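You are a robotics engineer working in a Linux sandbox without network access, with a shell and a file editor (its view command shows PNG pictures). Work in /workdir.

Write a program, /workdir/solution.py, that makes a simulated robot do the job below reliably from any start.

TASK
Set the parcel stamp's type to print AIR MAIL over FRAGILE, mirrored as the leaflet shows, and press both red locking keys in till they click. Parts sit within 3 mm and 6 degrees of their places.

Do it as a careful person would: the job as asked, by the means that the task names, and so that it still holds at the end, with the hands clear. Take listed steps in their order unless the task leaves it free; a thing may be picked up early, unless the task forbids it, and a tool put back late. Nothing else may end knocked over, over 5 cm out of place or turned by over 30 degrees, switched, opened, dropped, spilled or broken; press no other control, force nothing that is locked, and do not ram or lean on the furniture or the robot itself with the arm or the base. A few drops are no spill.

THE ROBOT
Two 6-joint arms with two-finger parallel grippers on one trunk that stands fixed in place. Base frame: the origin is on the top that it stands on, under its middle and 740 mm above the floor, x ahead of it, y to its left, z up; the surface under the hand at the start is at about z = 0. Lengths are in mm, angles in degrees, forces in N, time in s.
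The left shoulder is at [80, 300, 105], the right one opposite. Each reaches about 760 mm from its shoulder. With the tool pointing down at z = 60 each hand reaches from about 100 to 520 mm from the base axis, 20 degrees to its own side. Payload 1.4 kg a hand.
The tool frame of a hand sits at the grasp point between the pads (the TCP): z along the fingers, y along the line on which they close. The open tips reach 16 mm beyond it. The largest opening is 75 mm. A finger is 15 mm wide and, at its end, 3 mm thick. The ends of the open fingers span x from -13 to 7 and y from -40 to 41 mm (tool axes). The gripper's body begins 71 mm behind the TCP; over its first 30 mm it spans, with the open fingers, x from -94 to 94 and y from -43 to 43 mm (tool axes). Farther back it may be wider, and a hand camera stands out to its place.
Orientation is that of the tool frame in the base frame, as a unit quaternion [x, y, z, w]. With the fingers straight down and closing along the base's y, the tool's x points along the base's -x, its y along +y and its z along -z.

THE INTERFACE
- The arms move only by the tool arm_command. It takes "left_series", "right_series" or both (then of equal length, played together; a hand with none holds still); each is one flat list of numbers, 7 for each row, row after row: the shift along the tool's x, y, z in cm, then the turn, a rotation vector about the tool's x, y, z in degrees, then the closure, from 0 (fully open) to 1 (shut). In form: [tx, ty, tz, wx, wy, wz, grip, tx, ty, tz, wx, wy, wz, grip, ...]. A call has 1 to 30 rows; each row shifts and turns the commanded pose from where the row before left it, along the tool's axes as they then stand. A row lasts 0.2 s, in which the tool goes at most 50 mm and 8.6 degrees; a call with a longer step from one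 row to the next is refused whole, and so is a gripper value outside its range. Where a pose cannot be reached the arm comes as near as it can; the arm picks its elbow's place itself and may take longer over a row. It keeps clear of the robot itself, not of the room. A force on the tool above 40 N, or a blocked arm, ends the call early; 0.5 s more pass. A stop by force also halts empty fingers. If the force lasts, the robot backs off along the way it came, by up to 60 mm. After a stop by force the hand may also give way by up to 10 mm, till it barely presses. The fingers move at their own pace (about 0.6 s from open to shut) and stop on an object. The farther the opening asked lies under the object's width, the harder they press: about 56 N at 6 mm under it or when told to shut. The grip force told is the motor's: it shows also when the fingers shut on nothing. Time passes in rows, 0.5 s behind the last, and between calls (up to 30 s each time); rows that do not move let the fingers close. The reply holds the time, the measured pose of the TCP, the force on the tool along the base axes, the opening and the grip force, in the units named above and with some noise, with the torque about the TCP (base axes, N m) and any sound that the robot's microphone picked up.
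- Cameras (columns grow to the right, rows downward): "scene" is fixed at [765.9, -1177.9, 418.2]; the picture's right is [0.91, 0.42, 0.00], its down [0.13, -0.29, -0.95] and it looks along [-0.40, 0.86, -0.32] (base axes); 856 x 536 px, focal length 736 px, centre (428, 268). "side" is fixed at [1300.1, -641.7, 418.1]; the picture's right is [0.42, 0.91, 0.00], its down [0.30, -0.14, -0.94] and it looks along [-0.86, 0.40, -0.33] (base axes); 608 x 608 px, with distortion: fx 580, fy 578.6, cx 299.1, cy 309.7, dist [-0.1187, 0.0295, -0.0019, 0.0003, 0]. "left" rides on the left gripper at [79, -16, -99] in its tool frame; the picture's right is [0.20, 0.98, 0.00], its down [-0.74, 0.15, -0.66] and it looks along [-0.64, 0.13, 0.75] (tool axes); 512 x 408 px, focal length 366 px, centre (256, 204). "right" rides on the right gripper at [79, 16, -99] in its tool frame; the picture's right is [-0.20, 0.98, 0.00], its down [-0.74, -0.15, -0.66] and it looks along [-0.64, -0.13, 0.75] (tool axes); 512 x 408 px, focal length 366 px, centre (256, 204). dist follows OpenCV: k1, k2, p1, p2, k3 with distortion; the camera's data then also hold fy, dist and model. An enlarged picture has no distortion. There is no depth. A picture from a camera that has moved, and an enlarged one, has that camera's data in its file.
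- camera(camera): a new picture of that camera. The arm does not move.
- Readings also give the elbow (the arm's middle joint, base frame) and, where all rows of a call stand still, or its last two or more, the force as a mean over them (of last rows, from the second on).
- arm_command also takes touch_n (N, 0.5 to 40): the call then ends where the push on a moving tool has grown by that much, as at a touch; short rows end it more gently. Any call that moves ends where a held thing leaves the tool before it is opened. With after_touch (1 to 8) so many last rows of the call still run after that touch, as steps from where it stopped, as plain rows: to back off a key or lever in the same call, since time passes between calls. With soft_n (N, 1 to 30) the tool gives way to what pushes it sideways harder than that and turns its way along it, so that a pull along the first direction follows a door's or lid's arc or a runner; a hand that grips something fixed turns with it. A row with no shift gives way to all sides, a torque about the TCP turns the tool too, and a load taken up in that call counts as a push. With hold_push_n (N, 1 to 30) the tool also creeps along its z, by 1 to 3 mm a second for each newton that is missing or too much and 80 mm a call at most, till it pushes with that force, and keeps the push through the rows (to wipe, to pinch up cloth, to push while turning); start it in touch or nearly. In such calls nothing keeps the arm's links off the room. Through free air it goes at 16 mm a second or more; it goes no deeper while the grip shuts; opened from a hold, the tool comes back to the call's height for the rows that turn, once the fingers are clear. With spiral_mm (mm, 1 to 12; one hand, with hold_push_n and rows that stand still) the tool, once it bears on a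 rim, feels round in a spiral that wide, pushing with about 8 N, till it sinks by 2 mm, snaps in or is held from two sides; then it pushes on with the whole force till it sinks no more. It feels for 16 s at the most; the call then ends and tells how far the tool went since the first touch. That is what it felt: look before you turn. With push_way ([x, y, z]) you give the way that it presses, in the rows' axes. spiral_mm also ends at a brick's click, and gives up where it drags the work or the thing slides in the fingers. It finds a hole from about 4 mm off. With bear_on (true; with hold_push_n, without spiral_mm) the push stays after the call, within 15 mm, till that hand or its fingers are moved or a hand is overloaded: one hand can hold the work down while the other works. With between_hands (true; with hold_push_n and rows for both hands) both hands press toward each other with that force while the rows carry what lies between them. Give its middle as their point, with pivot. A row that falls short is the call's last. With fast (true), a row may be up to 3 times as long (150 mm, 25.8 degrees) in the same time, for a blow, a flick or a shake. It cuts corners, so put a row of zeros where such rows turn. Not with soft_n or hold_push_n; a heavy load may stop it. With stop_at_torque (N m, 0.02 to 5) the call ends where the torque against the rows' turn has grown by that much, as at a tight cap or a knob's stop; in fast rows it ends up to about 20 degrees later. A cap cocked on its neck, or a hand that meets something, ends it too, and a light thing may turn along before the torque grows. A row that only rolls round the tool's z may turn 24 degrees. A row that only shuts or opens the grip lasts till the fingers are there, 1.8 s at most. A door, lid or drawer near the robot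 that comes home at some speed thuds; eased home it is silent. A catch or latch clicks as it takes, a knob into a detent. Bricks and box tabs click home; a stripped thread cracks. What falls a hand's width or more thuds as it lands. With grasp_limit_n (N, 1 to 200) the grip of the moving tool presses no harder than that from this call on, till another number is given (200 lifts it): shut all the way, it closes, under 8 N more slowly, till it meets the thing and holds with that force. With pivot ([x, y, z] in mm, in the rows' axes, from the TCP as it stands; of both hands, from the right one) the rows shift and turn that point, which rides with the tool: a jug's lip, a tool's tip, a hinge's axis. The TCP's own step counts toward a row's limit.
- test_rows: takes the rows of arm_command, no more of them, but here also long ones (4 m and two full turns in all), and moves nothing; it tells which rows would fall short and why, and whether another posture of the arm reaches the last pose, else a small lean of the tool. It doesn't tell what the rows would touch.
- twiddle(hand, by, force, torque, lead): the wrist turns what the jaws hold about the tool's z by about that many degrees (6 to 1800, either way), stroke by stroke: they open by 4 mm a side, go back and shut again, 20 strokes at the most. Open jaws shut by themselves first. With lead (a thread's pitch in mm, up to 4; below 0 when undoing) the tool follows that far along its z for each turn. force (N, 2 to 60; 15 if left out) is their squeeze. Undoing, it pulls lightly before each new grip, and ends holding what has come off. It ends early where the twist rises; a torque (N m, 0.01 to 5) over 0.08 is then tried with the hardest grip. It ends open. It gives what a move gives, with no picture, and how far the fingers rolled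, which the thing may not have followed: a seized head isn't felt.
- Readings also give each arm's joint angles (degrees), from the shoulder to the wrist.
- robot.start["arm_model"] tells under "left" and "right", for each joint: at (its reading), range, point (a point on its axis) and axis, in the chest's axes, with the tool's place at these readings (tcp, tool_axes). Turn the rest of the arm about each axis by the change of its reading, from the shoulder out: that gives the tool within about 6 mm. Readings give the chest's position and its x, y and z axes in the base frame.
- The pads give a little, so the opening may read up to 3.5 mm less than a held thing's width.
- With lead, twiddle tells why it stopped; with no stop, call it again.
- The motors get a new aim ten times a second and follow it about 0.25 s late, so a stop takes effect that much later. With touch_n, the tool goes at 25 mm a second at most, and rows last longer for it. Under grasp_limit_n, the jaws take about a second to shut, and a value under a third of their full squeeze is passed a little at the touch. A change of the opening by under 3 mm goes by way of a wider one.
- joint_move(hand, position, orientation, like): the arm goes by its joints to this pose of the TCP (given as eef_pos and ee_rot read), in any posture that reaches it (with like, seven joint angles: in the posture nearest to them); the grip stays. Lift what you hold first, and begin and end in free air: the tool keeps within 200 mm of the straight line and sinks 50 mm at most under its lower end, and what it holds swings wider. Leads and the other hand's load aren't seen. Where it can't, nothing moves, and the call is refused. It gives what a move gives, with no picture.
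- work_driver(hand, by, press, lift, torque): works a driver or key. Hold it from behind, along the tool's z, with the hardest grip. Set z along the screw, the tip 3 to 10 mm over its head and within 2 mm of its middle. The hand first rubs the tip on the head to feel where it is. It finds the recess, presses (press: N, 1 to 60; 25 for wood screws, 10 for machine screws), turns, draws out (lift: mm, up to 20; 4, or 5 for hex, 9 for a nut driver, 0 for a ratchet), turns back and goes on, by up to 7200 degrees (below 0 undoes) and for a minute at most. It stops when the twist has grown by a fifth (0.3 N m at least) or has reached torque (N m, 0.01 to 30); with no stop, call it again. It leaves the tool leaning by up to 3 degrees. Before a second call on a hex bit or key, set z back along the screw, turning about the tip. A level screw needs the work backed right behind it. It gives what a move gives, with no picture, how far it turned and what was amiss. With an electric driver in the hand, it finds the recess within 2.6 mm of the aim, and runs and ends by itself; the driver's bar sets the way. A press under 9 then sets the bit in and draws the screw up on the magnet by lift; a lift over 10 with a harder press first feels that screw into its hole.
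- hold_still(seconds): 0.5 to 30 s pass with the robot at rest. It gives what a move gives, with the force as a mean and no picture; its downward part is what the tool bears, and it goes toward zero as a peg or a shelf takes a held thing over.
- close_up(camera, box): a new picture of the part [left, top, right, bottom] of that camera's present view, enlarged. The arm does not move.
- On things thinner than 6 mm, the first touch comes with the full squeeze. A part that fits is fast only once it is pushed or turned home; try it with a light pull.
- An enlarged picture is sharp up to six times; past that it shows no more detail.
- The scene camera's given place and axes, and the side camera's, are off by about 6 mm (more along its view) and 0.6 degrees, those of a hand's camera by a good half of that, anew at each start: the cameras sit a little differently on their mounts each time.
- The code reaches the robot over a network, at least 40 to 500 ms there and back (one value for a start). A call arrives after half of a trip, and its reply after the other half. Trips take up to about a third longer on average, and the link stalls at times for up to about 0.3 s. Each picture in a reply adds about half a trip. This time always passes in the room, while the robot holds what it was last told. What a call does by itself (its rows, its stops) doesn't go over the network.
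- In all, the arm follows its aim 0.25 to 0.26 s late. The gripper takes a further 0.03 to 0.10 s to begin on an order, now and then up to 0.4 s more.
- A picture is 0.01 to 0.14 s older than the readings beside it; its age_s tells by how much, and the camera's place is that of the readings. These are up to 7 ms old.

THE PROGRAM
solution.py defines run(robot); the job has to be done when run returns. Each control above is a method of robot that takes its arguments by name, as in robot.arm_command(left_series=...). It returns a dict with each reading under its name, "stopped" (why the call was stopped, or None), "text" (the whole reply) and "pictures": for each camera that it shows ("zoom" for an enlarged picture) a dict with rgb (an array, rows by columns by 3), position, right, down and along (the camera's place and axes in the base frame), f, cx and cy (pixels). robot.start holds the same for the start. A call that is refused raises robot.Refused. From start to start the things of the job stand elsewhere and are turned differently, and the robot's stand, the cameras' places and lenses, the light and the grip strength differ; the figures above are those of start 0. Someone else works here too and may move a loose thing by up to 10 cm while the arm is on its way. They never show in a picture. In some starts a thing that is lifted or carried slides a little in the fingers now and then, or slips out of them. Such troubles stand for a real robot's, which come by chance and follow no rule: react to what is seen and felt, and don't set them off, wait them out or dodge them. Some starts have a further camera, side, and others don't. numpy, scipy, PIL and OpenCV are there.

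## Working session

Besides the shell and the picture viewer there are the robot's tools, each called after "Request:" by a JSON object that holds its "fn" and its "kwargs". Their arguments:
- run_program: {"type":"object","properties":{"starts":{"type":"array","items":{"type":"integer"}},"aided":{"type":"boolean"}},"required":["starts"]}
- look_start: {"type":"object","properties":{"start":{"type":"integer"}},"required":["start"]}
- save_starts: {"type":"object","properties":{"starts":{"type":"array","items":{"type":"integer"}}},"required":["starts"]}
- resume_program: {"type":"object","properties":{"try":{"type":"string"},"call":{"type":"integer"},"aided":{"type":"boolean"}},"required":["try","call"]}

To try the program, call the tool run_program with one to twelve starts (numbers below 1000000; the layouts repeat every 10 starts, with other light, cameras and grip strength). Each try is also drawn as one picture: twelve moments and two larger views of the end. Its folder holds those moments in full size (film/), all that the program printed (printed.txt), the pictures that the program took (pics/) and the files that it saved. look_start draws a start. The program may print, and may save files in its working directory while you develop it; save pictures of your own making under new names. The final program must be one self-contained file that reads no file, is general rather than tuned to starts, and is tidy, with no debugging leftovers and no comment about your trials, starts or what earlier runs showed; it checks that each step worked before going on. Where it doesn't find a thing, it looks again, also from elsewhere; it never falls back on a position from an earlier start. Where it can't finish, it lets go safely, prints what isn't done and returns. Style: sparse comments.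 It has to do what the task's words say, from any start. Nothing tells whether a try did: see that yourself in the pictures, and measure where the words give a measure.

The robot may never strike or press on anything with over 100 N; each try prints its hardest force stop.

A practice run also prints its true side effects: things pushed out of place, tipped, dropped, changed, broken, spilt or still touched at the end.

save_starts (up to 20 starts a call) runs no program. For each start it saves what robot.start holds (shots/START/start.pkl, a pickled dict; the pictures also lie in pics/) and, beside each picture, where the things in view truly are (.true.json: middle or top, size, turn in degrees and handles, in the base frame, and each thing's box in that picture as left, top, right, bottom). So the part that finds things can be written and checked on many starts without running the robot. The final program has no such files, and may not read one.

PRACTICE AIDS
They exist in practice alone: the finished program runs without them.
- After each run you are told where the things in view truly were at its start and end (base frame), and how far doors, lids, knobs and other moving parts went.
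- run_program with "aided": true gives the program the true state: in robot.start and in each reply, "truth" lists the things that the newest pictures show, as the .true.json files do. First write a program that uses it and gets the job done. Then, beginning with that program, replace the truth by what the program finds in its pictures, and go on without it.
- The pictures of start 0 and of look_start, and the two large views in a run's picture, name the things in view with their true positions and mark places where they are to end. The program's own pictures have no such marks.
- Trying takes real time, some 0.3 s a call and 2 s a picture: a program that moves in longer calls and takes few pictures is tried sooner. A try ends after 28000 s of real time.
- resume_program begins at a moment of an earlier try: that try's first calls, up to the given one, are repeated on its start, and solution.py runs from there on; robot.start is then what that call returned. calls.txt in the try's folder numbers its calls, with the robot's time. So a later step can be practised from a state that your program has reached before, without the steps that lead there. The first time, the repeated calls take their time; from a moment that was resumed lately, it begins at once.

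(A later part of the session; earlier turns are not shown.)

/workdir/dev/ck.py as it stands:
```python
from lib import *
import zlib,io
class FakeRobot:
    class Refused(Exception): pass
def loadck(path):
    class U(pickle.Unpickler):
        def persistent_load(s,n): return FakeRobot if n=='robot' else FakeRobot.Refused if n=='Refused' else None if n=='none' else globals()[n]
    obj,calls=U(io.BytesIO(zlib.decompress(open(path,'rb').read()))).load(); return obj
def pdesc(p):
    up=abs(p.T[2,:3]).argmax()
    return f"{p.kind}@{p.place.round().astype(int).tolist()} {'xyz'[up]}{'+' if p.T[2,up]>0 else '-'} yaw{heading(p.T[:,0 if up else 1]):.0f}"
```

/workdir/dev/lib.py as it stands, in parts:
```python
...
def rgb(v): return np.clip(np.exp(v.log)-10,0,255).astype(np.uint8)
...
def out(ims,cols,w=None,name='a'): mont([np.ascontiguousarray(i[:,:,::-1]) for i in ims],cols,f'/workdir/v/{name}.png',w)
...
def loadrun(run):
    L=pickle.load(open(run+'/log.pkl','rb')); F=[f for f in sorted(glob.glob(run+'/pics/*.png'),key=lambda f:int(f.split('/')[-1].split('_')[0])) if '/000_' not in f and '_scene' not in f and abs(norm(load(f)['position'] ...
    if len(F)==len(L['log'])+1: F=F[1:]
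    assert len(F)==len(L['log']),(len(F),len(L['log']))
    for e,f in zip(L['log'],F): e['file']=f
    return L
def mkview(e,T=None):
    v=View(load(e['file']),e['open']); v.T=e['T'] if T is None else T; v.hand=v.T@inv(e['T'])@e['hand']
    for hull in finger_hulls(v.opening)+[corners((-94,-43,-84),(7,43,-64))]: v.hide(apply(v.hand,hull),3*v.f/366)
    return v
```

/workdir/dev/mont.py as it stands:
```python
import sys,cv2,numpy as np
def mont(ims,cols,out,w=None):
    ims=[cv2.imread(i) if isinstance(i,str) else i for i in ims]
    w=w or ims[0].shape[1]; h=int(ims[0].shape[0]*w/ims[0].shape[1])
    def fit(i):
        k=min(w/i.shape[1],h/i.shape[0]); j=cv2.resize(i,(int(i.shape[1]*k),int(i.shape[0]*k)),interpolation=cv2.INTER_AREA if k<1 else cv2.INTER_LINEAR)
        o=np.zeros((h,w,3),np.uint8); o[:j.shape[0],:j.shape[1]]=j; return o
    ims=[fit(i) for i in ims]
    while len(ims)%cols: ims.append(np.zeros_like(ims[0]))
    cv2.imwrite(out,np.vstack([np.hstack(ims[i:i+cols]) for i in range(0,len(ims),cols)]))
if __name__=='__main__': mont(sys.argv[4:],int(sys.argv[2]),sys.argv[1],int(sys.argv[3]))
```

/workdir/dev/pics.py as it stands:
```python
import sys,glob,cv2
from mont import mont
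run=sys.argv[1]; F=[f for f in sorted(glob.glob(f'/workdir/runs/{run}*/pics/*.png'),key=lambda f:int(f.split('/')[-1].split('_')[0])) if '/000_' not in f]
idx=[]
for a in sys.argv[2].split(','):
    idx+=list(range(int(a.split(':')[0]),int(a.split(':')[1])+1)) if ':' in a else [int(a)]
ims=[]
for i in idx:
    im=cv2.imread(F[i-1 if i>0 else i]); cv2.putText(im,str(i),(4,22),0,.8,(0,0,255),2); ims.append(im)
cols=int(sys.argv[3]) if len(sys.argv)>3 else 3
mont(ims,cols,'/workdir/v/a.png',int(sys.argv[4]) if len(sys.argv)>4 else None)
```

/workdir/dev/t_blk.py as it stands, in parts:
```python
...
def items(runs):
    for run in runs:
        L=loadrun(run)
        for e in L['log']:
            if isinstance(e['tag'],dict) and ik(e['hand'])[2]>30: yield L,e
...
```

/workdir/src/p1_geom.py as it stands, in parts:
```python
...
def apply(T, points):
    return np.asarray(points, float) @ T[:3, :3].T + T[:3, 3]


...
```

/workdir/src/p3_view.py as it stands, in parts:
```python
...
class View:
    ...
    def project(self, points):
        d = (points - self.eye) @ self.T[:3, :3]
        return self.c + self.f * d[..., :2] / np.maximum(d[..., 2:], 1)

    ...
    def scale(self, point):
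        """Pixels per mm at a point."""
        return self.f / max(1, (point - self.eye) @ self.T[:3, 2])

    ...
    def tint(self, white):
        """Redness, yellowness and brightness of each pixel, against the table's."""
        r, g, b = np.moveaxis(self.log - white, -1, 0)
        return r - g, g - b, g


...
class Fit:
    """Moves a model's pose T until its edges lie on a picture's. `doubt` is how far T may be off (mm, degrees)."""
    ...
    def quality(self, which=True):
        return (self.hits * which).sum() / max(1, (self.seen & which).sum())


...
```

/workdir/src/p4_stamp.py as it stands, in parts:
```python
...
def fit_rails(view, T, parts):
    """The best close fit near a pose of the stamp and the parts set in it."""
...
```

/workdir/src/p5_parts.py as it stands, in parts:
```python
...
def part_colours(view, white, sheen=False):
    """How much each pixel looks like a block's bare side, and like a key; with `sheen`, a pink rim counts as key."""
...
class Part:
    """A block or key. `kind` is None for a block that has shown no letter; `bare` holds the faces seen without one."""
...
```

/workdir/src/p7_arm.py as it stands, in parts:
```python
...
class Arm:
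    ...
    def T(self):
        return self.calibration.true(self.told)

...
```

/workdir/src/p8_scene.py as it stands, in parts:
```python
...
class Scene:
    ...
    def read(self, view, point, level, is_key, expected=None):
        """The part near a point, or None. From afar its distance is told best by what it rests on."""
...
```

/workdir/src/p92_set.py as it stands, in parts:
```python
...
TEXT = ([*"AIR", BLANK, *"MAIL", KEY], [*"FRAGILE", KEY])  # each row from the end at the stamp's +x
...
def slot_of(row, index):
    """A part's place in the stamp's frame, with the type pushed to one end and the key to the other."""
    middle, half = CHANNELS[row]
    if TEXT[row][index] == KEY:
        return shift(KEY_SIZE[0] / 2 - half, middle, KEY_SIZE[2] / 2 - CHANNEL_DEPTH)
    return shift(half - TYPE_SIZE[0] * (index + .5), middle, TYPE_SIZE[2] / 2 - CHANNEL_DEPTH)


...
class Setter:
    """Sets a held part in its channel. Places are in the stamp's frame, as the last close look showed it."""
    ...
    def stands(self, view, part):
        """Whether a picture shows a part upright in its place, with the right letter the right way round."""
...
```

Request:
{"fn": "run_program", "kwargs": {"starts": [50,52,53,61,64,65,66,68,69]}}

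```text
start 50: the program ran to its end; ended at 1043 s after 680 calls; force stops 0; side effects: none; picture: runs/049_start50/film.png
truly, at the start (base frame, mm): letter a type block middle [100.0, -38.0, 12.0], turned -82.0 degrees; letter a type block middle [325.0, 181.0, 12.0], turned 74.0 degrees; letter a type block middle [253.0, -107.0, 21.0], turned -69.0 degrees; letter i type block middle [236.0, -297.0, 12.0], turned 5.0 degrees; letter i type block middle [384.0, -64.0, 12.0], turned 125.0 degrees; letter i type block middle [363.0, -385.0, 12.0], turned 8.0 degrees; letter r type block middle [736.0, -264.0, 12.0], turned -28.0 degrees; letter r type block middle [354.0, -463.0, 12.0], turned 149.0 degrees; blank type block middle [416.0, -588.0, 11.0], turned -126.0 degrees; letter m type block middle [330.0, -331.0, 12.0], turned 155.0 degrees; letter l type block middle [457.0, -196.0, 12.0], turned -30.0 degrees; letter l type block middle [612.0, -231.0, 12.0], turned -49.0 degrees; letter f type block middle [64.0, -161.0, 12.0], turned -7.0 degrees; letter g type block middle [65.0, -82.0, 12.0], turned -13.0 degrees; letter e type block middle [142.0, 84.0, 12.0], turned -81.0 degrees; locking key middle [508.0, -342.0, 10.0], turned -2.0 degrees
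truly, at the end (base frame, mm): letter a type block middle [100.0, -38.0, 12.0], turned -82.0 degrees; letter a type block middle [325.0, 181.0, 12.0], turned 74.0 degrees; letter a type block middle [445.0, -283.0, 80.0], turned -45.0 degrees; letter i type block middle [236.0, -297.0, 12.0], turned 5.0 degrees; letter i type block middle [384.0, -64.0, 12.0], turned 125.0 degrees; letter i type block middle [434.0, -271.0, 80.0], turned -45.0 degrees; letter r type block middle [736.0, -264.0, 12.0], turned -28.0 degrees; letter r type block middle [422.0, -260.0, 80.0], turned -45.0 degrees; blank type block middle [411.0, -249.0, 79.0], turned 135.0 degrees; letter m type block middle [330.0, -331.0, 12.0], turned 155.0 degrees; letter l type block middle [457.0, -196.0, 12.0], turned -30.0 degrees; letter l type block middle [612.0, -231.0, 12.0], turned -49.0 degrees; letter f type block middle [64.0, -161.0, 12.0], turned -7.0 degrees; letter g type block middle [65.0, -82.0, 12.0], turned -13.0 degrees; letter e type block middle [142.0, 84.0, 12.0], turned -81.0 degrees; locking key middle [508.0, -342.0, 10.0], turned -2.0 degrees
Not done: no blank is to be found.
Row 1 still lacks: blank, M, A, I, L, key.
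Row 2 still lacks: F, R, A, G, I, L, E, key.
END [3, 0] [False, False] clicks 0 setbacks 4

start 52: the program ran to its end; ended at 1838 s after 1188 calls; force stops 0; side effects: none; picture: runs/049_start52/film.png
truly, at the start (base frame, mm): letter a type block middle [349.0, 30.0, 12.0], turned 157.0 degrees; letter a type block middle [334.0, -106.0, 12.0], turned 34.0 degrees; letter a type block middle [137.0, -168.0, 12.0], turned -65.0 degrees; letter i type block middle [267.0, -306.0, 12.0], turned -128.0 degrees; letter i type block middle [278.0, -172.0, 12.0], turned 158.0 degrees; letter i type block middle [364.0, -364.0, 12.0], turned 33.0 degrees; letter r type block middle [763.0, -520.0, 12.0], turned 51.0 degrees; letter r type block middle [428.0, -580.0, 12.0], turned -161.0 degrees; blank type block middle [369.0, -578.0, 11.0], turned -72.0 degrees; letter m type block middle [589.0, -278.0, 12.0], turned -148.0 degrees; letter l type block middle [312.0, -397.0, 12.0], turned 35.0 degrees; letter l type block middle [545.0, -291.0, 12.0], turned -41.0 degrees; letter f type block middle [463.0, -92.0, 12.0], turned -50.0 degrees; letter g type block middle [473.0, -187.0, 12.0], turned -91.0 degrees; letter e type block middle [128.0, 12.0, 12.0], turned -47.0 degrees; locking key middle [494.0, -360.0, 10.0], turned -108.0 degrees
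truly, at the end (base frame, mm): letter a type block middle [388.0, -281.0, 80.0], turned -45.0 degrees; letter a type block middle [445.0, -282.0, 80.0], turned -45.0 degrees; letter a type block middle [387.0, -224.0, 80.0], turned -45.0 degrees; letter i type block middle [376.0, -213.0, 80.0], turned 135.0 degrees; letter i type block middle [365.0, -258.0, 80.0], turned 134.0 degrees; letter i type block middle [433.0, -271.0, 80.0], turned -45.0 degrees; letter r type block middle [400.0, -292.0, 80.0], turned -45.0 degrees; letter r type block middle [422.0, -260.0, 80.0], turned -45.0 degrees; blank type block middle [409.0, -247.0, 79.0], turned -45.0 degrees; letter m type block middle [398.0, -235.0, 80.0], turned -45.0 degrees; letter l type block middle [364.0, -201.0, 80.0], turned -45.0 degrees; letter l type block middle [354.0, -247.0, 80.0], turned -46.0 degrees; letter f type block middle [411.0, -304.0, 80.0], turned -45.0 degrees; letter g type block middle [377.0, -270.0, 80.0], turned -45.0 degrees; letter e type block middle [342.0, -235.0, 80.0], turned -45.0 degrees; locking key middle [353.0, -191.0, 78.0], turned 135.0 degrees
END [9, 8] [True, True] clicks 2 setbacks 2

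start 53: the program ran to its end; ended at 1313 s after 983 calls; force stops 0; side effects: none; picture: runs/049_start53/film.png
truly, at the start (base frame, mm): letter a type block middle [284.0, -174.0, 12.0], turned -60.0 degrees; letter a type block middle [230.0, -187.0, 12.0], turned -129.0 degrees; letter a type block middle [352.0, -179.0, 12.0], turned -128.0 degrees; letter i type block middle [165.0, -451.0, 12.0], turned 31.0 degrees; letter i type block middle [220.0, 13.0, 12.0], turned -70.0 degrees; letter i type block middle [130.0, 58.0, 12.0], turned -124.0 degrees; letter r type block middle [662.0, -556.0, 12.0], turned 134.0 degrees; letter r type block middle [339.0, -627.0, 12.0], turned -105.0 degrees; blank type block middle [213.0, -396.0, 11.0], turned -75.0 degrees; letter m type block middle [349.0, -473.0, 12.0], turned 29.0 degrees; letter l type block middle [483.0, -290.0, 12.0], turned 83.0 degrees; letter l type block middle [387.0, -244.0, 12.0], turned 130.0 degrees; letter f type block middle [290.0, 3.0, 12.0], turned -21.0 degrees; letter g type block middle [254.0, -39.0, 12.0], turned -142.0 degrees; letter e type block middle [321.0, -108.0, 12.0], turned 76.0 degrees; locking key middle [395.0, -575.0, 10.0], turned -69.0 degrees
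truly, at the end (base frame, mm): letter a type block middle [315.0, -295.0, 80.0], turned -45.0 degrees; letter a type block middle [318.0, -352.0, 80.0], turned -45.0 degrees; letter a type block middle [373.0, -353.0, 80.0], turned -45.0 degrees; letter i type block middle [304.0, -284.0, 80.0], turned 135.0 degrees; letter i type block middle [362.0, -342.0, 80.0], turned 135.0 degrees; letter i type block middle [294.0, -328.0, 80.0], turned 135.0 degrees; letter r type block middle [329.0, -363.0, 80.0], turned -45.0 degrees; letter r type block middle [351.0, -330.0, 80.0], turned -45.0 degrees; blank type block middle [338.0, -318.0, 79.0], turned -45.0 degrees; letter m type block middle [327.0, -306.0, 80.0], turned -45.0 degrees; letter l type block middle [282.0, -317.0, 80.0], turned -45.0 degrees; letter l type block middle [293.0, -272.0, 80.0], turned -45.0 degrees; letter f type block middle [340.0, -375.0, 80.0], turned -45.0 degrees; letter g type block middle [306.0, -341.0, 80.0], turned -42.0 degrees; letter e type block middle [271.0, -306.0, 80.0], turned -45.0 degrees; locking key middle [260.0, -295.0, 78.0], turned -45.0 degrees
END [9, 8] [True, True] clicks 2 setbacks 1

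start 61: the program ran to its end; ended at 1325 s after 1146 calls; force stops 0; side effects: none; picture: runs/049_start61/film.png
truly, at the start (base frame, mm): letter a type block middle [233.0, 146.0, 12.0], turned -30.0 degrees; letter a type block middle [373.0, -110.0, 12.0], turned 35.0 degrees; letter a type block middle [190.0, -348.0, 12.0], turned 138.0 degrees; letter i type block middle [307.0, -130.0, 12.0], turned 113.0 degrees; letter i type block middle [66.0, -88.0, 12.0], turned -75.0 degrees; letter i type block middle [275.0, -288.0, 12.0], turned -112.0 degrees; letter r type block middle [384.0, -473.0, 12.0], turned -6.0 degrees; letter r type block middle [470.0, -241.0, 12.0], turned -114.0 degrees; blank type block middle [423.0, -437.0, 11.0], turned -64.0 degrees; letter m type block middle [557.0, -299.0, 12.0], turned 178.0 degrees; letter l type block middle [719.0, -268.0, 12.0], turned -13.0 degrees; letter l type block middle [574.0, -237.0, 12.0], turned 107.0 degrees; letter f type block middle [497.0, -131.0, 12.0], turned -9.0 degrees; letter g type block middle [423.0, -157.0, 12.0], turned -164.0 degrees; letter e type block middle [393.0, -64.0, 12.0], turned -85.0 degrees; locking key middle [497.0, -370.0, 10.0], turned -104.0 degrees
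truly, at the end (base frame, mm): letter a type block middle [388.0, -282.0, 80.0], turned -45.0 degrees; letter a type block middle [444.0, -283.0, 80.0], turned -45.0 degrees; letter a type block middle [386.0, -225.0, 80.0], turned -45.0 degrees; letter i type block middle [432.0, -272.0, 80.0], turned -45.0 degrees; letter i type block middle [364.0, -258.0, 80.0], turned 135.0 degrees; letter i type block middle [375.0, -214.0, 80.0], turned 135.0 degrees; letter r type block middle [421.0, -260.0, 80.0], turned -45.0 degrees; letter r type block middle [399.0, -293.0, 80.0], turned -45.0 degrees; blank type block middle [409.0, -248.0, 79.0], turned -45.0 degrees; letter m type block middle [397.0, -237.0, 80.0], turned -45.0 degrees; letter l type block middle [353.0, -247.0, 80.0], turned -45.0 degrees; letter l type block middle [363.0, -203.0, 80.0], turned -45.0 degrees; letter f type block middle [410.0, -305.0, 80.0], turned -45.0 degrees; letter g type block middle [376.0, -270.0, 80.0], turned -45.0 degrees; letter e type block middle [341.0, -236.0, 80.0], turned -45.0 degrees; locking key middle [331.0, -225.0, 78.0], turned -45.0 degrees
END [9, 8] [True, True] clicks 2 setbacks 6

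start 64: the program ran to its end; ended at 1401 s after 1065 calls; force stops 0; side effects: none; picture: runs/049_start64/film.png
truly, at the start (base frame, mm): letter a type block middle [498.0, -216.0, 12.0], turned -64.0 degrees; letter a type block middle [438.0, -171.0, 12.0], turned 53.0 degrees; letter a type block middle [553.0, -229.0, 12.0], turned 66.0 degrees; letter i type block middle [260.0, -195.0, 12.0], turned 177.0 degrees; letter i type block middle [179.0, -217.0, 12.0], turned -110.0 degrees; letter i type block middle [110.0, -216.0, 12.0], turned -132.0 degrees; letter r type block middle [534.0, -371.0, 12.0], turned 110.0 degrees; letter r type block middle [329.0, -327.0, 12.0], turned -49.0 degrees; blank type block middle [784.0, -253.0, 11.0], turned -161.0 degrees; letter m type block middle [461.0, -495.0, 12.0], turned -28.0 degrees; letter l type block middle [314.0, -131.0, 12.0], turned 163.0 degrees; letter l type block middle [547.0, -290.0, 12.0], turned -179.0 degrees; letter f type block middle [139.0, 69.0, 12.0], turned -7.0 degrees; letter g type block middle [498.0, -90.0, 12.0], turned 147.0 degrees; letter e type block middle [210.0, -297.0, 12.0], turned 179.0 degrees; locking key middle [756.0, -370.0, 10.0], turned 81.0 degrees
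truly, at the end (base frame, mm): letter a type block middle [387.0, -224.0, 80.0], turned -45.0 degrees; letter a type block middle [444.0, -282.0, 80.0], turned -45.0 degrees; letter a type block middle [388.0, -281.0, 80.0], turned -45.0 degrees; letter i type block middle [433.0, -271.0, 80.0], turned 135.0 degrees; letter i type block middle [375.0, -213.0, 80.0], turned -45.0 degrees; letter i type block middle [365.0, -257.0, 80.0], turned 133.0 degrees; letter r type block middle [400.0, -292.0, 80.0], turned -45.0 degrees; letter r type block middle [422.0, -259.0, 80.0], turned -45.0 degrees; blank type block middle [409.0, -247.0, 79.0], turned 135.0 degrees; letter m type block middle [398.0, -235.0, 80.0], turned -45.0 degrees; letter l type block middle [353.0, -246.0, 80.0], turned -45.0 degrees; letter l type block middle [364.0, -201.0, 80.0], turned -45.0 degrees; letter f type block middle [411.0, -303.0, 80.0], turned -45.0 degrees; letter g type block middle [377.0, -270.0, 80.0], turned -45.0 degrees; letter e type block middle [342.0, -235.0, 80.0], turned -45.0 degrees; locking key middle [331.0, -224.0, 78.0], turned -45.0 degrees
END [9, 8] [True, True] clicks 2 setbacks 1

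start 65: the program ran to its end; ended at 1716 s after 1277 calls; force stops 0; side effects: none; picture: runs/049_start65/film.png
truly, at the start (base frame, mm): letter a type block middle [346.0, -35.0, 12.0], turned 9.0 degrees; letter a type block middle [461.0, -182.0, 12.0], turned 28.0 degrees; letter a type block middle [254.0, -335.0, 12.0], turned -66.0 degrees; letter i type block middle [359.0, 42.0, 12.0], turned -74.0 degrees; letter i type block middle [272.0, 27.0, 12.0], turned -41.0 degrees; letter i type block middle [255.0, -253.0, 12.0], turned -10.0 degrees; letter r type block middle [497.0, -236.0, 12.0], turned 163.0 degrees; letter r type block middle [400.0, -464.0, 12.0], turned -103.0 degrees; blank type block middle [747.0, -307.0, 11.0], turned -46.0 degrees; letter m type block middle [505.0, -464.0, 8.0], turned -137.0 degrees; letter l type block middle [651.0, -584.0, 8.0], turned 102.0 degrees; letter l type block middle [611.0, -241.0, 12.0], turned 113.0 degrees; letter f type block middle [204.0, 94.0, 12.0], turned -129.0 degrees; letter g type block middle [224.0, -156.0, 10.0], turned -127.0 degrees; letter e type block middle [369.0, -81.0, 12.0], turned -82.0 degrees; locking key middle [535.0, -539.0, 10.0], turned -15.0 degrees
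truly, at the end (base frame, mm): letter a type block middle [389.0, -281.0, 80.0], turned -45.0 degrees; letter a type block middle [445.0, -282.0, 80.0], turned -45.0 degrees; letter a type block middle [387.0, -224.0, 80.0], turned -45.0 degrees; letter i type block middle [375.0, -213.0, 80.0], turned 135.0 degrees; letter i type block middle [365.0, -257.0, 80.0], turned -45.0 degrees; letter i type block middle [433.0, -271.0, 80.0], turned -45.0 degrees; letter r type block middle [422.0, -259.0, 80.0], turned -46.0 degrees; letter r type block middle [400.0, -293.0, 80.0], turned -45.0 degrees; blank type block middle [410.0, -248.0, 79.0], turned 135.0 degrees; letter m type block middle [398.0, -235.0, 80.0], turned -45.0 degrees; letter l type block middle [354.0, -246.0, 80.0], turned -45.0 degrees; letter l type block middle [364.0, -202.0, 80.0], turned -45.0 degrees; letter f type block middle [411.0, -304.0, 80.0], turned -45.0 degrees; letter g type block middle [377.0, -270.0, 80.0], turned -45.0 degrees; letter e type block middle [342.0, -235.0, 80.0], turned -45.0 degrees; locking key middle [331.0, -224.0, 78.0], turned -45.0 degrees
END [9, 8] [True, True] clicks 2 setbacks 1

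start 66: the program ran to its end; ended at 1708 s after 1274 calls; force stops 0; side effects: none; picture: runs/049_start66/film.png
truly, at the start (base frame, mm): letter a type block middle [474.0, -158.0, 12.0], turned 106.0 degrees; letter a type block middle [92.0, 90.0, 12.0], turned -106.0 degrees; letter a type block middle [129.0, -201.0, 12.0], turned -35.0 degrees; letter i type block middle [265.0, 62.0, 12.0], turned 43.0 degrees; letter i type block middle [263.0, -338.0, 12.0], turned -5.0 degrees; letter i type block middle [164.0, 29.0, 8.0], turned -58.0 degrees; letter r type block middle [543.0, -606.0, 12.0], turned 90.0 degrees; letter r type block middle [578.0, -371.0, 21.0], turned -3.0 degrees; blank type block middle [491.0, -553.0, 11.0], turned 119.0 degrees; letter m type block middle [580.0, -298.0, 12.0], turned -143.0 degrees; letter l type block middle [322.0, -356.0, 12.0], turned -7.0 degrees; letter l type block middle [696.0, -244.0, 12.0], turned -10.0 degrees; letter f type block middle [407.0, -128.0, 12.0], turned -135.0 degrees; letter g type block middle [360.0, -121.0, 12.0], turned 56.0 degrees; letter e type block middle [263.0, -263.0, 12.0], turned -154.0 degrees; locking key middle [363.0, -434.0, 10.0], turned -155.0 degrees
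truly, at the end (base frame, mm): letter a type block middle [445.0, -282.0, 80.0], turned -45.0 degrees; letter a type block middle [389.0, -282.0, 80.0], turned -45.0 degrees; letter a type block middle [387.0, -224.0, 80.0], turned -45.0 degrees; letter i type block middle [376.0, -213.0, 80.0], turned -45.0 degrees; letter i type block middle [434.0, -271.0, 80.0], turned -45.0 degrees; letter i type block middle [119.0, 57.0, 8.0], turned 122.0 degrees; letter r type block middle [401.0, -293.0, 80.0], turned -45.0 degrees; letter r type block middle [422.0, -260.0, 80.0], turned -45.0 degrees; blank type block middle [410.0, -247.0, 79.0], turned 135.0 degrees; letter m type block middle [398.0, -236.0, 80.0], turned -45.0 degrees; letter l type block middle [364.0, -202.0, 80.0], turned -45.0 degrees; letter l type block middle [696.0, -244.0, 12.0], turned -10.0 degrees; letter f type block middle [412.0, -305.0, 80.0], turned -45.0 degrees; letter g type block middle [378.0, -271.0, 80.0], turned -45.0 degrees; letter e type block middle [263.0, -263.0, 12.0], turned -154.0 degrees; locking key middle [354.0, -191.0, 79.0], turned 135.0 degrees
Not done: the I of row 2 cannot be set.
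Row 2 still lacks: I, L, E, key.
END [9, 4] [True, False] clicks 1 setbacks 29

start 68: the program ran to its end; ended at 1245 s after 1022 calls; force stops 0; side effects: none; picture: runs/049_start68/film.png
truly, at the start (base frame, mm): letter a type block middle [415.0, -71.0, 12.0], turned -22.0 degrees; letter a type block middle [153.0, -152.0, 12.0], turned -106.0 degrees; letter a type block middle [318.0, -151.0, 12.0], turned -139.0 degrees; letter i type block middle [368.0, -201.0, 12.0], turned -166.0 degrees; letter i type block middle [497.0, 5.0, 12.0], turned -29.0 degrees; letter i type block middle [207.0, -164.0, 12.0], turned -138.0 degrees; letter r type block middle [320.0, -463.0, 12.0], turned -59.0 degrees; letter r type block middle [364.0, -406.0, 12.0], turned 76.0 degrees; blank type block middle [315.0, -198.0, 11.0], turned -89.0 degrees; letter m type block middle [369.0, -246.0, 12.0], turned -160.0 degrees; letter l type block middle [398.0, -368.0, 12.0], turned -172.0 degrees; letter l type block middle [202.0, -445.0, 12.0], turned -120.0 degrees; letter f type block middle [126.0, 95.0, 10.0], turned -102.0 degrees; letter g type block middle [467.0, -35.0, 12.0], turned 124.0 degrees; letter e type block middle [422.0, -16.0, 12.0], turned 137.0 degrees; locking key middle [87.0, -647.0, 10.0], turned -35.0 degrees
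truly, at the end (base frame, mm): letter a type block middle [226.0, -325.0, 80.0], turned -90.0 degrees; letter a type block middle [265.0, -283.0, 80.0], turned -90.0 degrees; letter a type block middle [265.0, -365.0, 80.0], turned -90.0 degrees; letter i type block middle [265.0, -267.0, 80.0], turned -90.0 degrees; letter i type block middle [226.0, -291.0, 80.0], turned 90.0 degrees; letter i type block middle [265.0, -349.0, 80.0], turned -90.0 degrees; letter r type block middle [226.0, -341.0, 80.0], turned -90.0 degrees; letter r type block middle [265.0, -333.0, 80.0], turned -90.0 degrees; blank type block middle [265.0, -317.0, 79.0], turned 90.0 degrees; letter m type block middle [265.0, -299.0, 80.0], turned -90.0 degrees; letter l type block middle [226.0, -274.0, 80.0], turned -90.0 degrees; letter l type block middle [265.0, -251.0, 80.0], turned -90.0 degrees; letter f type block middle [226.0, -357.0, 80.0], turned -90.0 degrees; letter g type block middle [226.0, -309.0, 80.0], turned -90.0 degrees; letter e type block middle [226.0, -258.0, 80.0], turned -90.0 degrees; locking key middle [226.0, -243.0, 79.0], turned 90.0 degrees
END [9, 8] [True, True] clicks 3 setbacks 5

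start 69: the program ran to its end; ended at 1076 s after 1010 calls; force stops 0; side effects: none; picture: runs/049_start69/film.png
truly, at the start (base frame, mm): letter a type block middle [130.0, -19.0, 12.0], turned 118.0 degrees; letter a type block middle [145.0, -104.0, 12.0], turned -80.0 degrees; letter a type block middle [125.0, 140.0, 12.0], turned -94.0 degrees; letter i type block middle [259.0, -32.0, 12.0], turned -105.0 degrees; letter i type block middle [139.0, -186.0, 12.0], turned -10.0 degrees; letter i type block middle [346.0, -262.0, 12.0], turned 112.0 degrees; letter r type block middle [417.0, -172.0, 12.0], turned 118.0 degrees; letter r type block middle [409.0, -438.0, 12.0], turned -162.0 degrees; blank type block middle [272.0, -376.0, 11.0], turned -107.0 degrees; letter m type block middle [425.0, -276.0, 12.0], turned 177.0 degrees; letter l type block middle [377.0, -388.0, 12.0], turned 99.0 degrees; letter l type block middle [345.0, -302.0, 12.0], turned 123.0 degrees; letter f type block middle [255.0, 226.0, 12.0], turned 100.0 degrees; letter g type block middle [400.0, -214.0, 12.0], turned 54.0 degrees; letter e type block middle [333.0, -155.0, 12.0], turned -2.0 degrees; locking key middle [274.0, -552.0, 19.0], turned -27.0 degrees
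truly, at the end (base frame, mm): letter a type block middle [265.0, -183.0, 80.0], turned -90.0 degrees; letter a type block middle [265.0, -265.0, 80.0], turned -90.0 degrees; letter a type block middle [226.0, -225.0, 80.0], turned -90.0 degrees; letter i type block middle [226.0, -191.0, 80.0], turned -88.0 degrees; letter i type block middle [265.0, -249.0, 80.0], turned 90.0 degrees; letter i type block middle [265.0, -167.0, 80.0], turned -90.0 degrees; letter r type block middle [265.0, -233.0, 80.0], turned -90.0 degrees; letter r type block middle [226.0, -241.0, 80.0], turned -90.0 degrees; blank type block middle [265.0, -216.0, 79.0], turned -91.0 degrees; letter m type block middle [265.0, -199.0, 80.0], turned -90.0 degrees; letter l type block middle [226.0, -175.0, 80.0], turned -90.0 degrees; letter l type block middle [265.0, -151.0, 80.0], turned -90.0 degrees; letter f type block middle [226.0, -257.0, 80.0], turned -90.0 degrees; letter g type block middle [226.0, -209.0, 80.0], turned -90.0 degrees; letter e type block middle [226.0, -159.0, 80.0], turned -90.0 degrees; locking key middle [226.0, -144.0, 78.0], turned 90.0 degrees
END [9, 8] [True, True] clicks 2 setbacks 3
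```

```bash
cd /workdir/runs; grep -n "find blank" 049_start50/notes.txt | head -2; awk '/find blank/{f=1} f' 049_start50/notes.txt | cut -c1-150 | head -70
```

```text
65:[105 c313 45s] find blank blank@[414, -597, 10] z+ yaw52
88:[126 c386 57s] find blank None@[631, -466, 20] z+ yaw134
[105 c313 45s] find blank blank@[414, -597, 10] z+ yaw52
[105 c314 46s] plan blank rank0 final=True b-0.06 p6>6 o36 e1.4 look9
[106 c318 46s] reread True blank@[412, -594, 14] z+ yaw53 2.9
[107 c320 46s] plan blank rank0 final=True b-0.06 p6>6 o36 e1.4 look9
[108 c323 47s] reread True blank@[412, -593, 13] z+ yaw53 2.7
[109 c328 47s] check_hold 1.81 18.7 [-5.6 -0.1 15.9] [-0.  0. 89.]
[110 c332 47s] check_hold 1.76 18.7 [-4.9  0.1 15. ] [-0. -0. 89.]
[111 c333 47s] measure True 0.76 [ 0.4 -0.3  1.2] -45.38 side+1
[111 c337 48s] slide 8.1 [ 8.  20.7 15.6] F [-3. -3. -2.]
[111 c340 48s] press [ 8.1 20. ] h 1.79 [ 7.8 19.5] F 4.4
[111 c346 48s] push 10.73 went [ 7.52 -0.67 -0.04] calls 5 F [3. 2. 2.]
[112 c349 48s] measure True 0.75 [ 0.9 -0.6  1.1] -45.51 side+1
[112 c349 48s] stands blank False [-2.1  0.   0.1] q 0.41
[113 c351 49s] measure True 0.76 [ 0.7 -0.7  0.6] -45.5 side+1
[113 c351 49s] stands blank False [-1.6 -0.1  0.3] q 0.44
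[114 c353 50s] measure True 0.74 [ 0.4 -0.9  0.7] -45.49 side+1
[114 c353 50s] stands blank False [-1.6 -0.1  0.3] q 0.38
[114 c353 50s] !! SETBACK the part does not stand in the channel
[116 c357 50s] stands A True [0.1 0.1 0. ] q 0.92
[117 c358 51s] stands I True [1.4 0.1 0.1] q 0.6
[118 c359 51s] stands R True [ 0.6 -0.1  0.1] q 0.53
[118 c359 51s] review [ 382.9 -254.5   76. ] [3, 0] []
[118 c359 51s] recover None
[126 c386 57s] find blank None@[631, -466, 20] z+ yaw134
[126 c387 57s] plan None rank1 final=False b0.00 p38>25 o36 e2.0 look9
[127 c391 58s] reread True None@[637, -469, 31] y+ yaw42 16.0
[128 c392 58s] reread True T@[631, -470, 17] z+ yaw-45 6.9
[129 c393 59s] reread False Y@[664, -500, 20] z+ yaw-46 9.0
[130 c399 79s] plan None rank2 final=False b-0.57 p47>47 o35 e2.0 look9 LOOSE skew9 [-10.  50.  59.  30. 115.  18.] [-135.  -36.]
[131 c402 80s] reread False None@[637, -469, 31] y+ yaw42 16.0
[131 c403 80s] !! SETBACK the part is not between the fingers
[131 c404 80s] recover None
[131 c404 81s] find blank None@[637, -469, 31] z+ yaw42
[131 c404 82s] examine False None@[637, -469, 31] z+ yaw42
[131 c405 83s] plan None rank1 final=False b0.00 p46>31 o32 e1.5 look9
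[132 c408 83s] reread False None@[637, -469, 31] z+ yaw42 16.0
[132 c408 83s] lose None@[637, -469, 31] z+ yaw42
[133 c409 83s] !! SETBACK the part is not where it was
[133 c410 83s] recover None
[139 c426 86s] stands A True [0.3 0.2 0. ] q 0.89
[140 c427 86s] stands I True [0.6 0.1 0.1] q 0.65
[141 c428 86s] stands R True [ 0.5 -0.  -0.1] q 0.47
[142 c429 88s] review [ 382.9 -254.5   76. ] [3, 0] []
[171 c518 105s] stands A True [0.2 0.2 0.1] q 0.89
[172 c519 105s] stands I True [0.4 0.1 0.1] q 0.64
[173 c520 105s] stands R True [ 0.7 -0.1 -0.1] q 0.51
[174 c521 107s] review [ 382.9 -254.5   76. ] [3, 0] []
[193 c580 116s] ! find the search goes on too long
[193 c580 116s] !! SETBACK the search goes on too long
[193 c581 116s] recover None
[200 c601 121s] stands A True [-0.1 -0.   0.1] q 0.91
[201 c602 121s] stands I True [ 0.1 -0.   0. ] q 0.87
[202 c603 121s] stands R True [ 0.1 -0.2 -0.1] q 0.55
[203 c604 122s] review [ 382.9 -254.5   76. ] [3, 0] []
[229 c680 135s] END
```

```bash
cd /workdir/dev; python3 pics.py 049_start50 112,114,115,118,126,127,139,142,203 3 560
```

```text
(no output)
```

View /workdir/v/a.png

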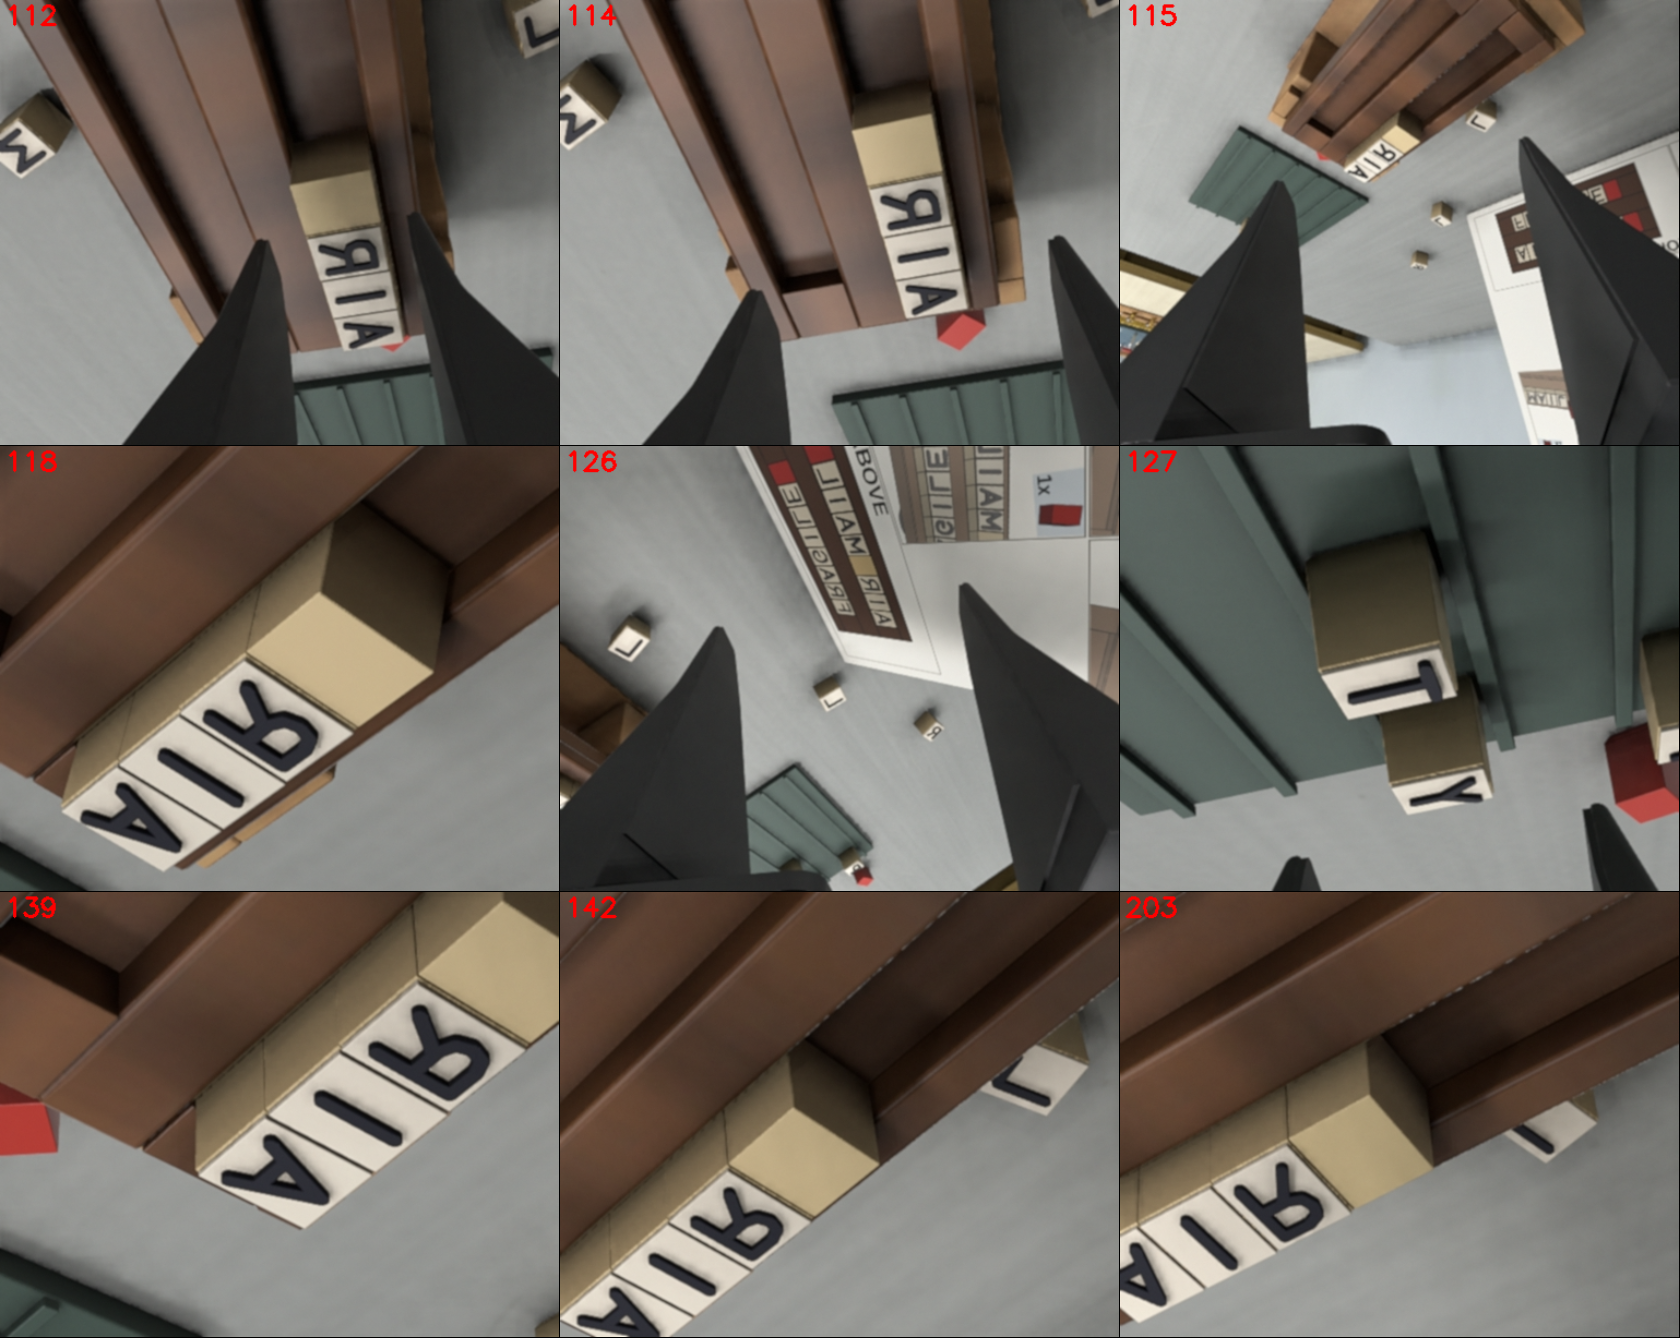

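```bash
cd /workdir/dev; export OMP_NUM_THREADS=1; cat > t_x.py <<'E'
from ck import *
L=loadrun('../runs/049_start50'); ims=[]; print(np.exp(L['white'])-10)
for i in (112,114,118):
    v=mkview(L['log'][i-1]); c=part_colours(v,L['white'])[0]; red,yel,br=v.tint(L['white'])
    ims+=[rgb(v),np.dstack([c*255]*3).astype(np.uint8),np.dstack([red*400,yel*400,0*red]).clip(0,255).astype(np.uint8)]
    if i==112:
        for n,(x,y) in dict(top=(310,185),front=(305,145),rail=(215,120),floor=(290,80),plate=(320,218),rail2=(345,100)).items(): print(n,red[y,x].round(2),yel[y,x].round(2),br[y,x].round(2))
    if i==118:
        for n,(x,y) in dict(top=(310,190),front=(350,110),side=(270,110),rail=(150,120),floor=(420,50),plate=(240,215)).items(): print(n,red[y,x].round(2),yel[y,x].round(2),br[y,x].round(2))
out(ims,3,420)
E
python3 t_x.py
```

```text
[158.23 159.61 156.25]
top 0.11 0.2 -0.27
front 0.17 0.25 -1.11
rail 0.2 0.08 -0.45
floor 0.16 0.06 -0.94
plate 0.04 0.05 -0.12
rail2 0.28 0.18 -0.93
top 0.12 0.21 0.11
front 0.19 0.26 -1.31
side 0.13 0.22 -0.66
rail 0.31 0.2 -0.75
floor 0.28 0.18 -1.25
plate 0.04 0.05 0.15
```

View /workdir/v/a.png

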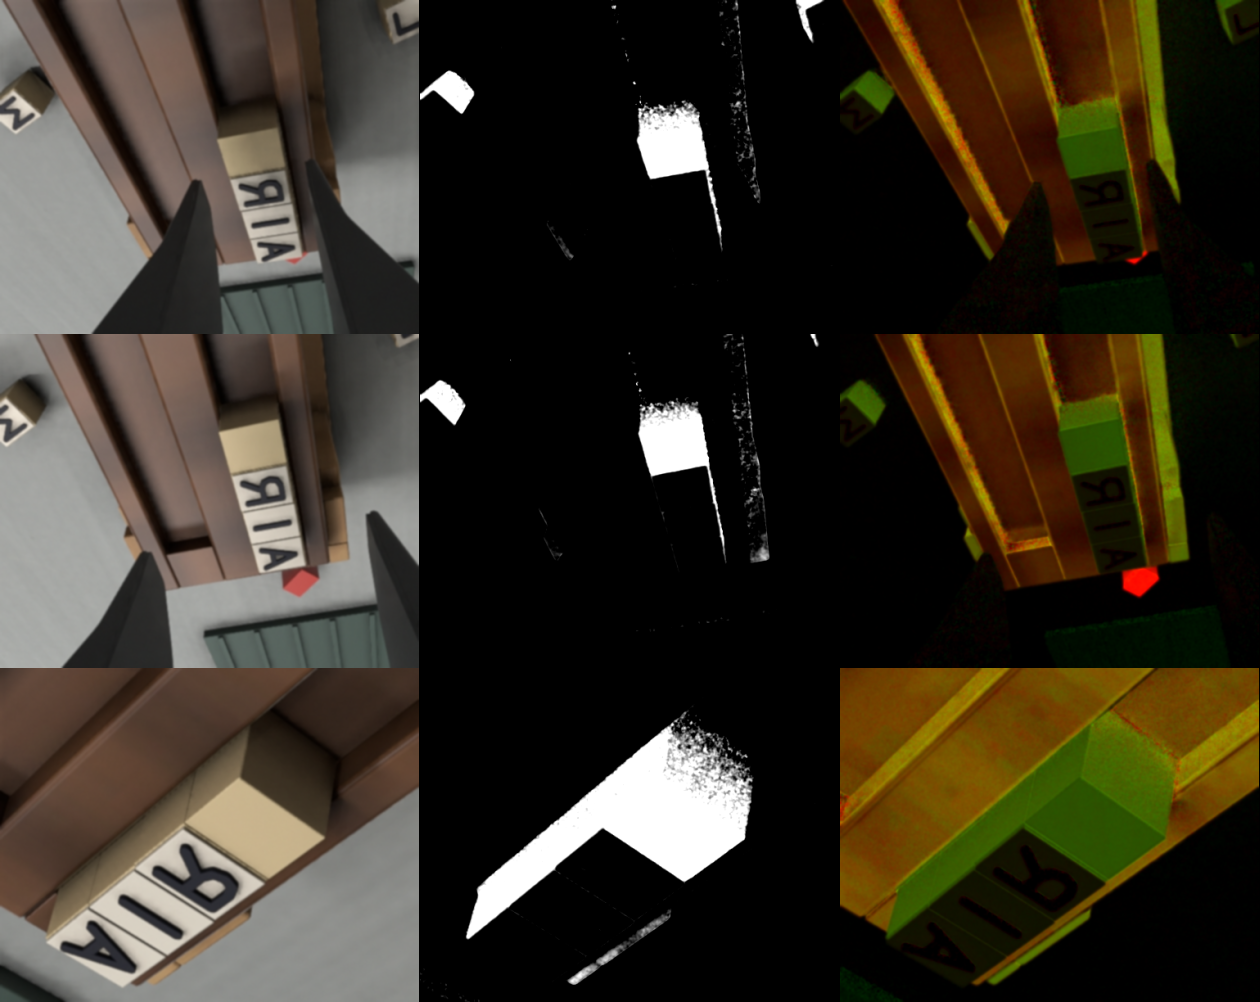

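```bash
cd /workdir/dev; export OMP_NUM_THREADS=1; cat > t_st.py <<'E'
from ck import *
import re,types
_pc=part_colours
def lenient(view,white,sheen=False):
    tan,key=_pc(view,white,sheen); red,yellow,_=view.tint(white)
    tan=np.clip((yellow-.07)/.08,0,1)*np.clip((np.minimum(yellow+.02,.5*yellow+.17)-red)/.06,0,1)
    return tan,key
_fc=fit_cuboid; FITS=[]
def fit_cuboid(*a,**k):
    r=_fc(*a,**k); FITS.append(r); return r
for run in sys.argv[1:]:
    L=loadrun('../runs/'+run); lines=open(f'../runs/{run}/notes.txt').read().splitlines()
    rows=[[],[]]; res={0:[],1:[]}
    for a,b in zip(lines,lines[1:]):
        m=re.match(r'\[(\d+) .*\] stands (\w+) (\w+)',b)
        if not m or ' measure True' not in a: continue
        i,kind,ok=int(m[1]),m[2],m[3]=='True'
        r=int(len(rows[0])==9); k=len(rows[r])
        if k>=len(TEXT[r]) or TEXT[r][k]!=kind: print('skip',b[:60]); continue
        p=Part(kind,slot_of(r,k)); rows[r].append(p)
        v=mkview(L['log'][i-1]); st=Setter.__new__(Setter); st.scene=types.SimpleNamespace(white=L['white'],rows=rows)
        st.stamp=fit_rails(v,L['stamp'],sum(rows,[])).T
        for j,f in enumerate((_pc,lenient)):
            part_colours=f; FITS.clear(); v.screen=None; s=st.stands(v,p); res[j].append(f"{kind[:2]}{'' if s else '!'}{max(x.quality() for x in FITS)*100:.0f}")
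        if not ok: rows[r].pop()
    print(run); print('  ',*res[0]); print('  ',*res[1],flush=True)
E
(python3 t_st.py 049_start50 049_start52 049_start53 049_start61 > /tmp/a.txt &  python3 t_st.py 049_start64 049_start65 049_start66 049_start68 049_start69 > /tmp/b.txt; wait); cat /tmp/a.txt /tmp/b.txt
```

```text
Traceback (most recent call last):
  File "/workdir/dev/t_st.py", line 24, in <module>
    part_colours=f; FITS.clear(); v.screen=None; s=st.stands(v,p); res[j].append(f"{kind[:2]}{'' if s else '!'}{max(x.quality() for x in FITS)*100:.0f}")
                                                                                                                ~~~^^^^^^^^^^^^^^^^^^^^^^^^^^^
ValueError: max() iterable argument is empty
Traceback (most recent call last):
  File "/workdir/dev/t_st.py", line 24, in <module>
    part_colours=f; FITS.clear(); v.screen=None; s=st.stands(v,p); res[j].append(f"{kind[:2]}{'' if s else '!'}{max(x.quality() for x in FITS)*100:.0f}")
                                                                                                                ~~~^^^^^^^^^^^^^^^^^^^^^^^^^^^
ValueError: max() iterable argument is empty
```

```bash
cd /workdir/dev; export OMP_NUM_THREADS=1; sed -i 's/^for run in sys.argv/import lib; lib.fit_cuboid=fit_cuboid\nfor run in sys.argv/; s/part_colours=f; FITS/lib.part_colours=f; FITS/' t_st.py
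(python3 t_st.py 049_start50 049_start52 049_start53 049_start61 > /tmp/a.txt &  python3 t_st.py 049_start64 049_start65 049_start66 049_start68 049_start69 > /tmp/b.txt; wait); cat /tmp/a.txt /tmp/b.txt
```

```text
049_start50
   A66 I63 R62 bl!41 bl!43 bl!37
   A79 I69 R69 bl48 bl46 bl48
049_start52
   A78 I80 R66 bl76 M71 A78 I73 L73 ke78 F69 R84 A82 G77 I79 L82 E100 ke97
   A78 I79 R64 bl76 M73 A78 I73 L72 ke78 F70 R83 A80 G82 I78 L81 E100 ke97
049_start53
   A82 I79 R84 bl68 M82 A79 I78 L78 ke69 F81 R87 A83 G83 I81 L86 E87 ke89
   A83 I79 R83 bl67 M78 A75 I75 L78 ke69 F83 R82 A82 G80 I81 L84 E87 ke89
049_start61
   A84 I80 R79 bl70 M82 A93 I77 L79 ke87 F81 R84 A76 G86 I80 L83 E83 ke62
   A81 I80 R78 bl70 M82 A93 I76 L78 ke87 F80 R83 A80 G86 I80 L84 E83 ke62
049_start64
   A85 I80 R83 bl76 M75 A77 I92 L71 ke65 F88 R85 A77 G76 I75 L75 E82 ke94
   A84 I80 R83 bl77 M74 A76 I92 L71 ke65 F88 R82 A74 G73 I74 L74 E81 ke94
049_start65
   A81 I73 R75 bl60 M73 A76 I65 L77 ke84 F90 R73 A66 G70 I76 L78 E86 ke83
   A79 I73 R75 bl57 M74 A75 I65 L73 ke84 F89 R73 A67 G72 I82 L75 E86 ke83
049_start66
   A78 I75 R83 bl65 M78 A72 I72 L74 ke75 F84 R83 A79 G82
   A77 I73 R82 bl64 M76 A72 I71 L74 ke75 F83 R82 A76 G82
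049_start68
   A56 I78 R64 bl67 M85 A80 I76 L63 ke78 F60 R69 A75 G67 I85 L74 E68 ke76
   A55 I78 R61 bl66 M84 A79 I76 L64 ke78 F61 R72 A74 G71 I84 L74 E79 ke76
049_start69
   A65 I79 R78 bl84 M80 A79 I76 L80 ke69 F64 R75 A75 G75 I72 L80 E76 ke92
   A65 I76 R71 bl80 M80 A77 I76 L80 ke69 F64 R76 A75 G75 I75 L77 E76 ke92
```

```bash
cd /workdir/dev; export OMP_NUM_THREADS=1; cat > t_x.py <<'E'
from ck import *
import lib,types
exec(open('t_st.py').read().split('_pc=part_colours')[1].split('import lib')[0].join(['_pc=part_colours',''])); lib.fit_cuboid=fit_cuboid; lib.part_colours=lenient
ims=[]
for run,i in (('049_start50',112),('049_start50',114),('049_start65',None)):
    L=loadrun('../runs/'+run)
    if i is None: i=int([l for l in open(f'../runs/{run}/notes.txt') if 'stands blank' in l][0][1:].split()[0])
    rows=[[Part(k,slot_of(0,j)) for j,k in enumerate(TEXT[0][:4])],[]]
    v=mkview(L['log'][i-1]); st=Setter.__new__(Setter); st.scene=types.SimpleNamespace(white=L['white'],rows=rows)
    st.stamp=fit_rails(v,L['stamp'],rows[0]).T; FITS.clear(); st.stands(v,rows[0][-1]); f=max(FITS,key=Fit.quality)
    im=cv2.resize(rgb(v),None,fx=4,fy=4,interpolation=cv2.INTER_CUBIC); uv=(v.project(apply(f.T,f.local))+.5)*4
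    for p,h,s in zip(uv,f.hits,f.seen): cv2.circle(im,tuple(p.astype(int)),3,(0,0,255) if not s else (int(255*(1-h)),int(255*h),0),-1)
    c=uv.mean(0).astype(int); ims.append(im[c[1]-280:c[1]+280,c[0]-280:c[0]+280]); print(f.quality(),v.scale(f.T[:3,3]))
out(ims,3)
E
python3 t_x.py
```

```text
0.47756316814016786 3.4672422327307593
0.4823707012420005 3.459376500579921
0.5676655059165143 3.3712320761299277
```

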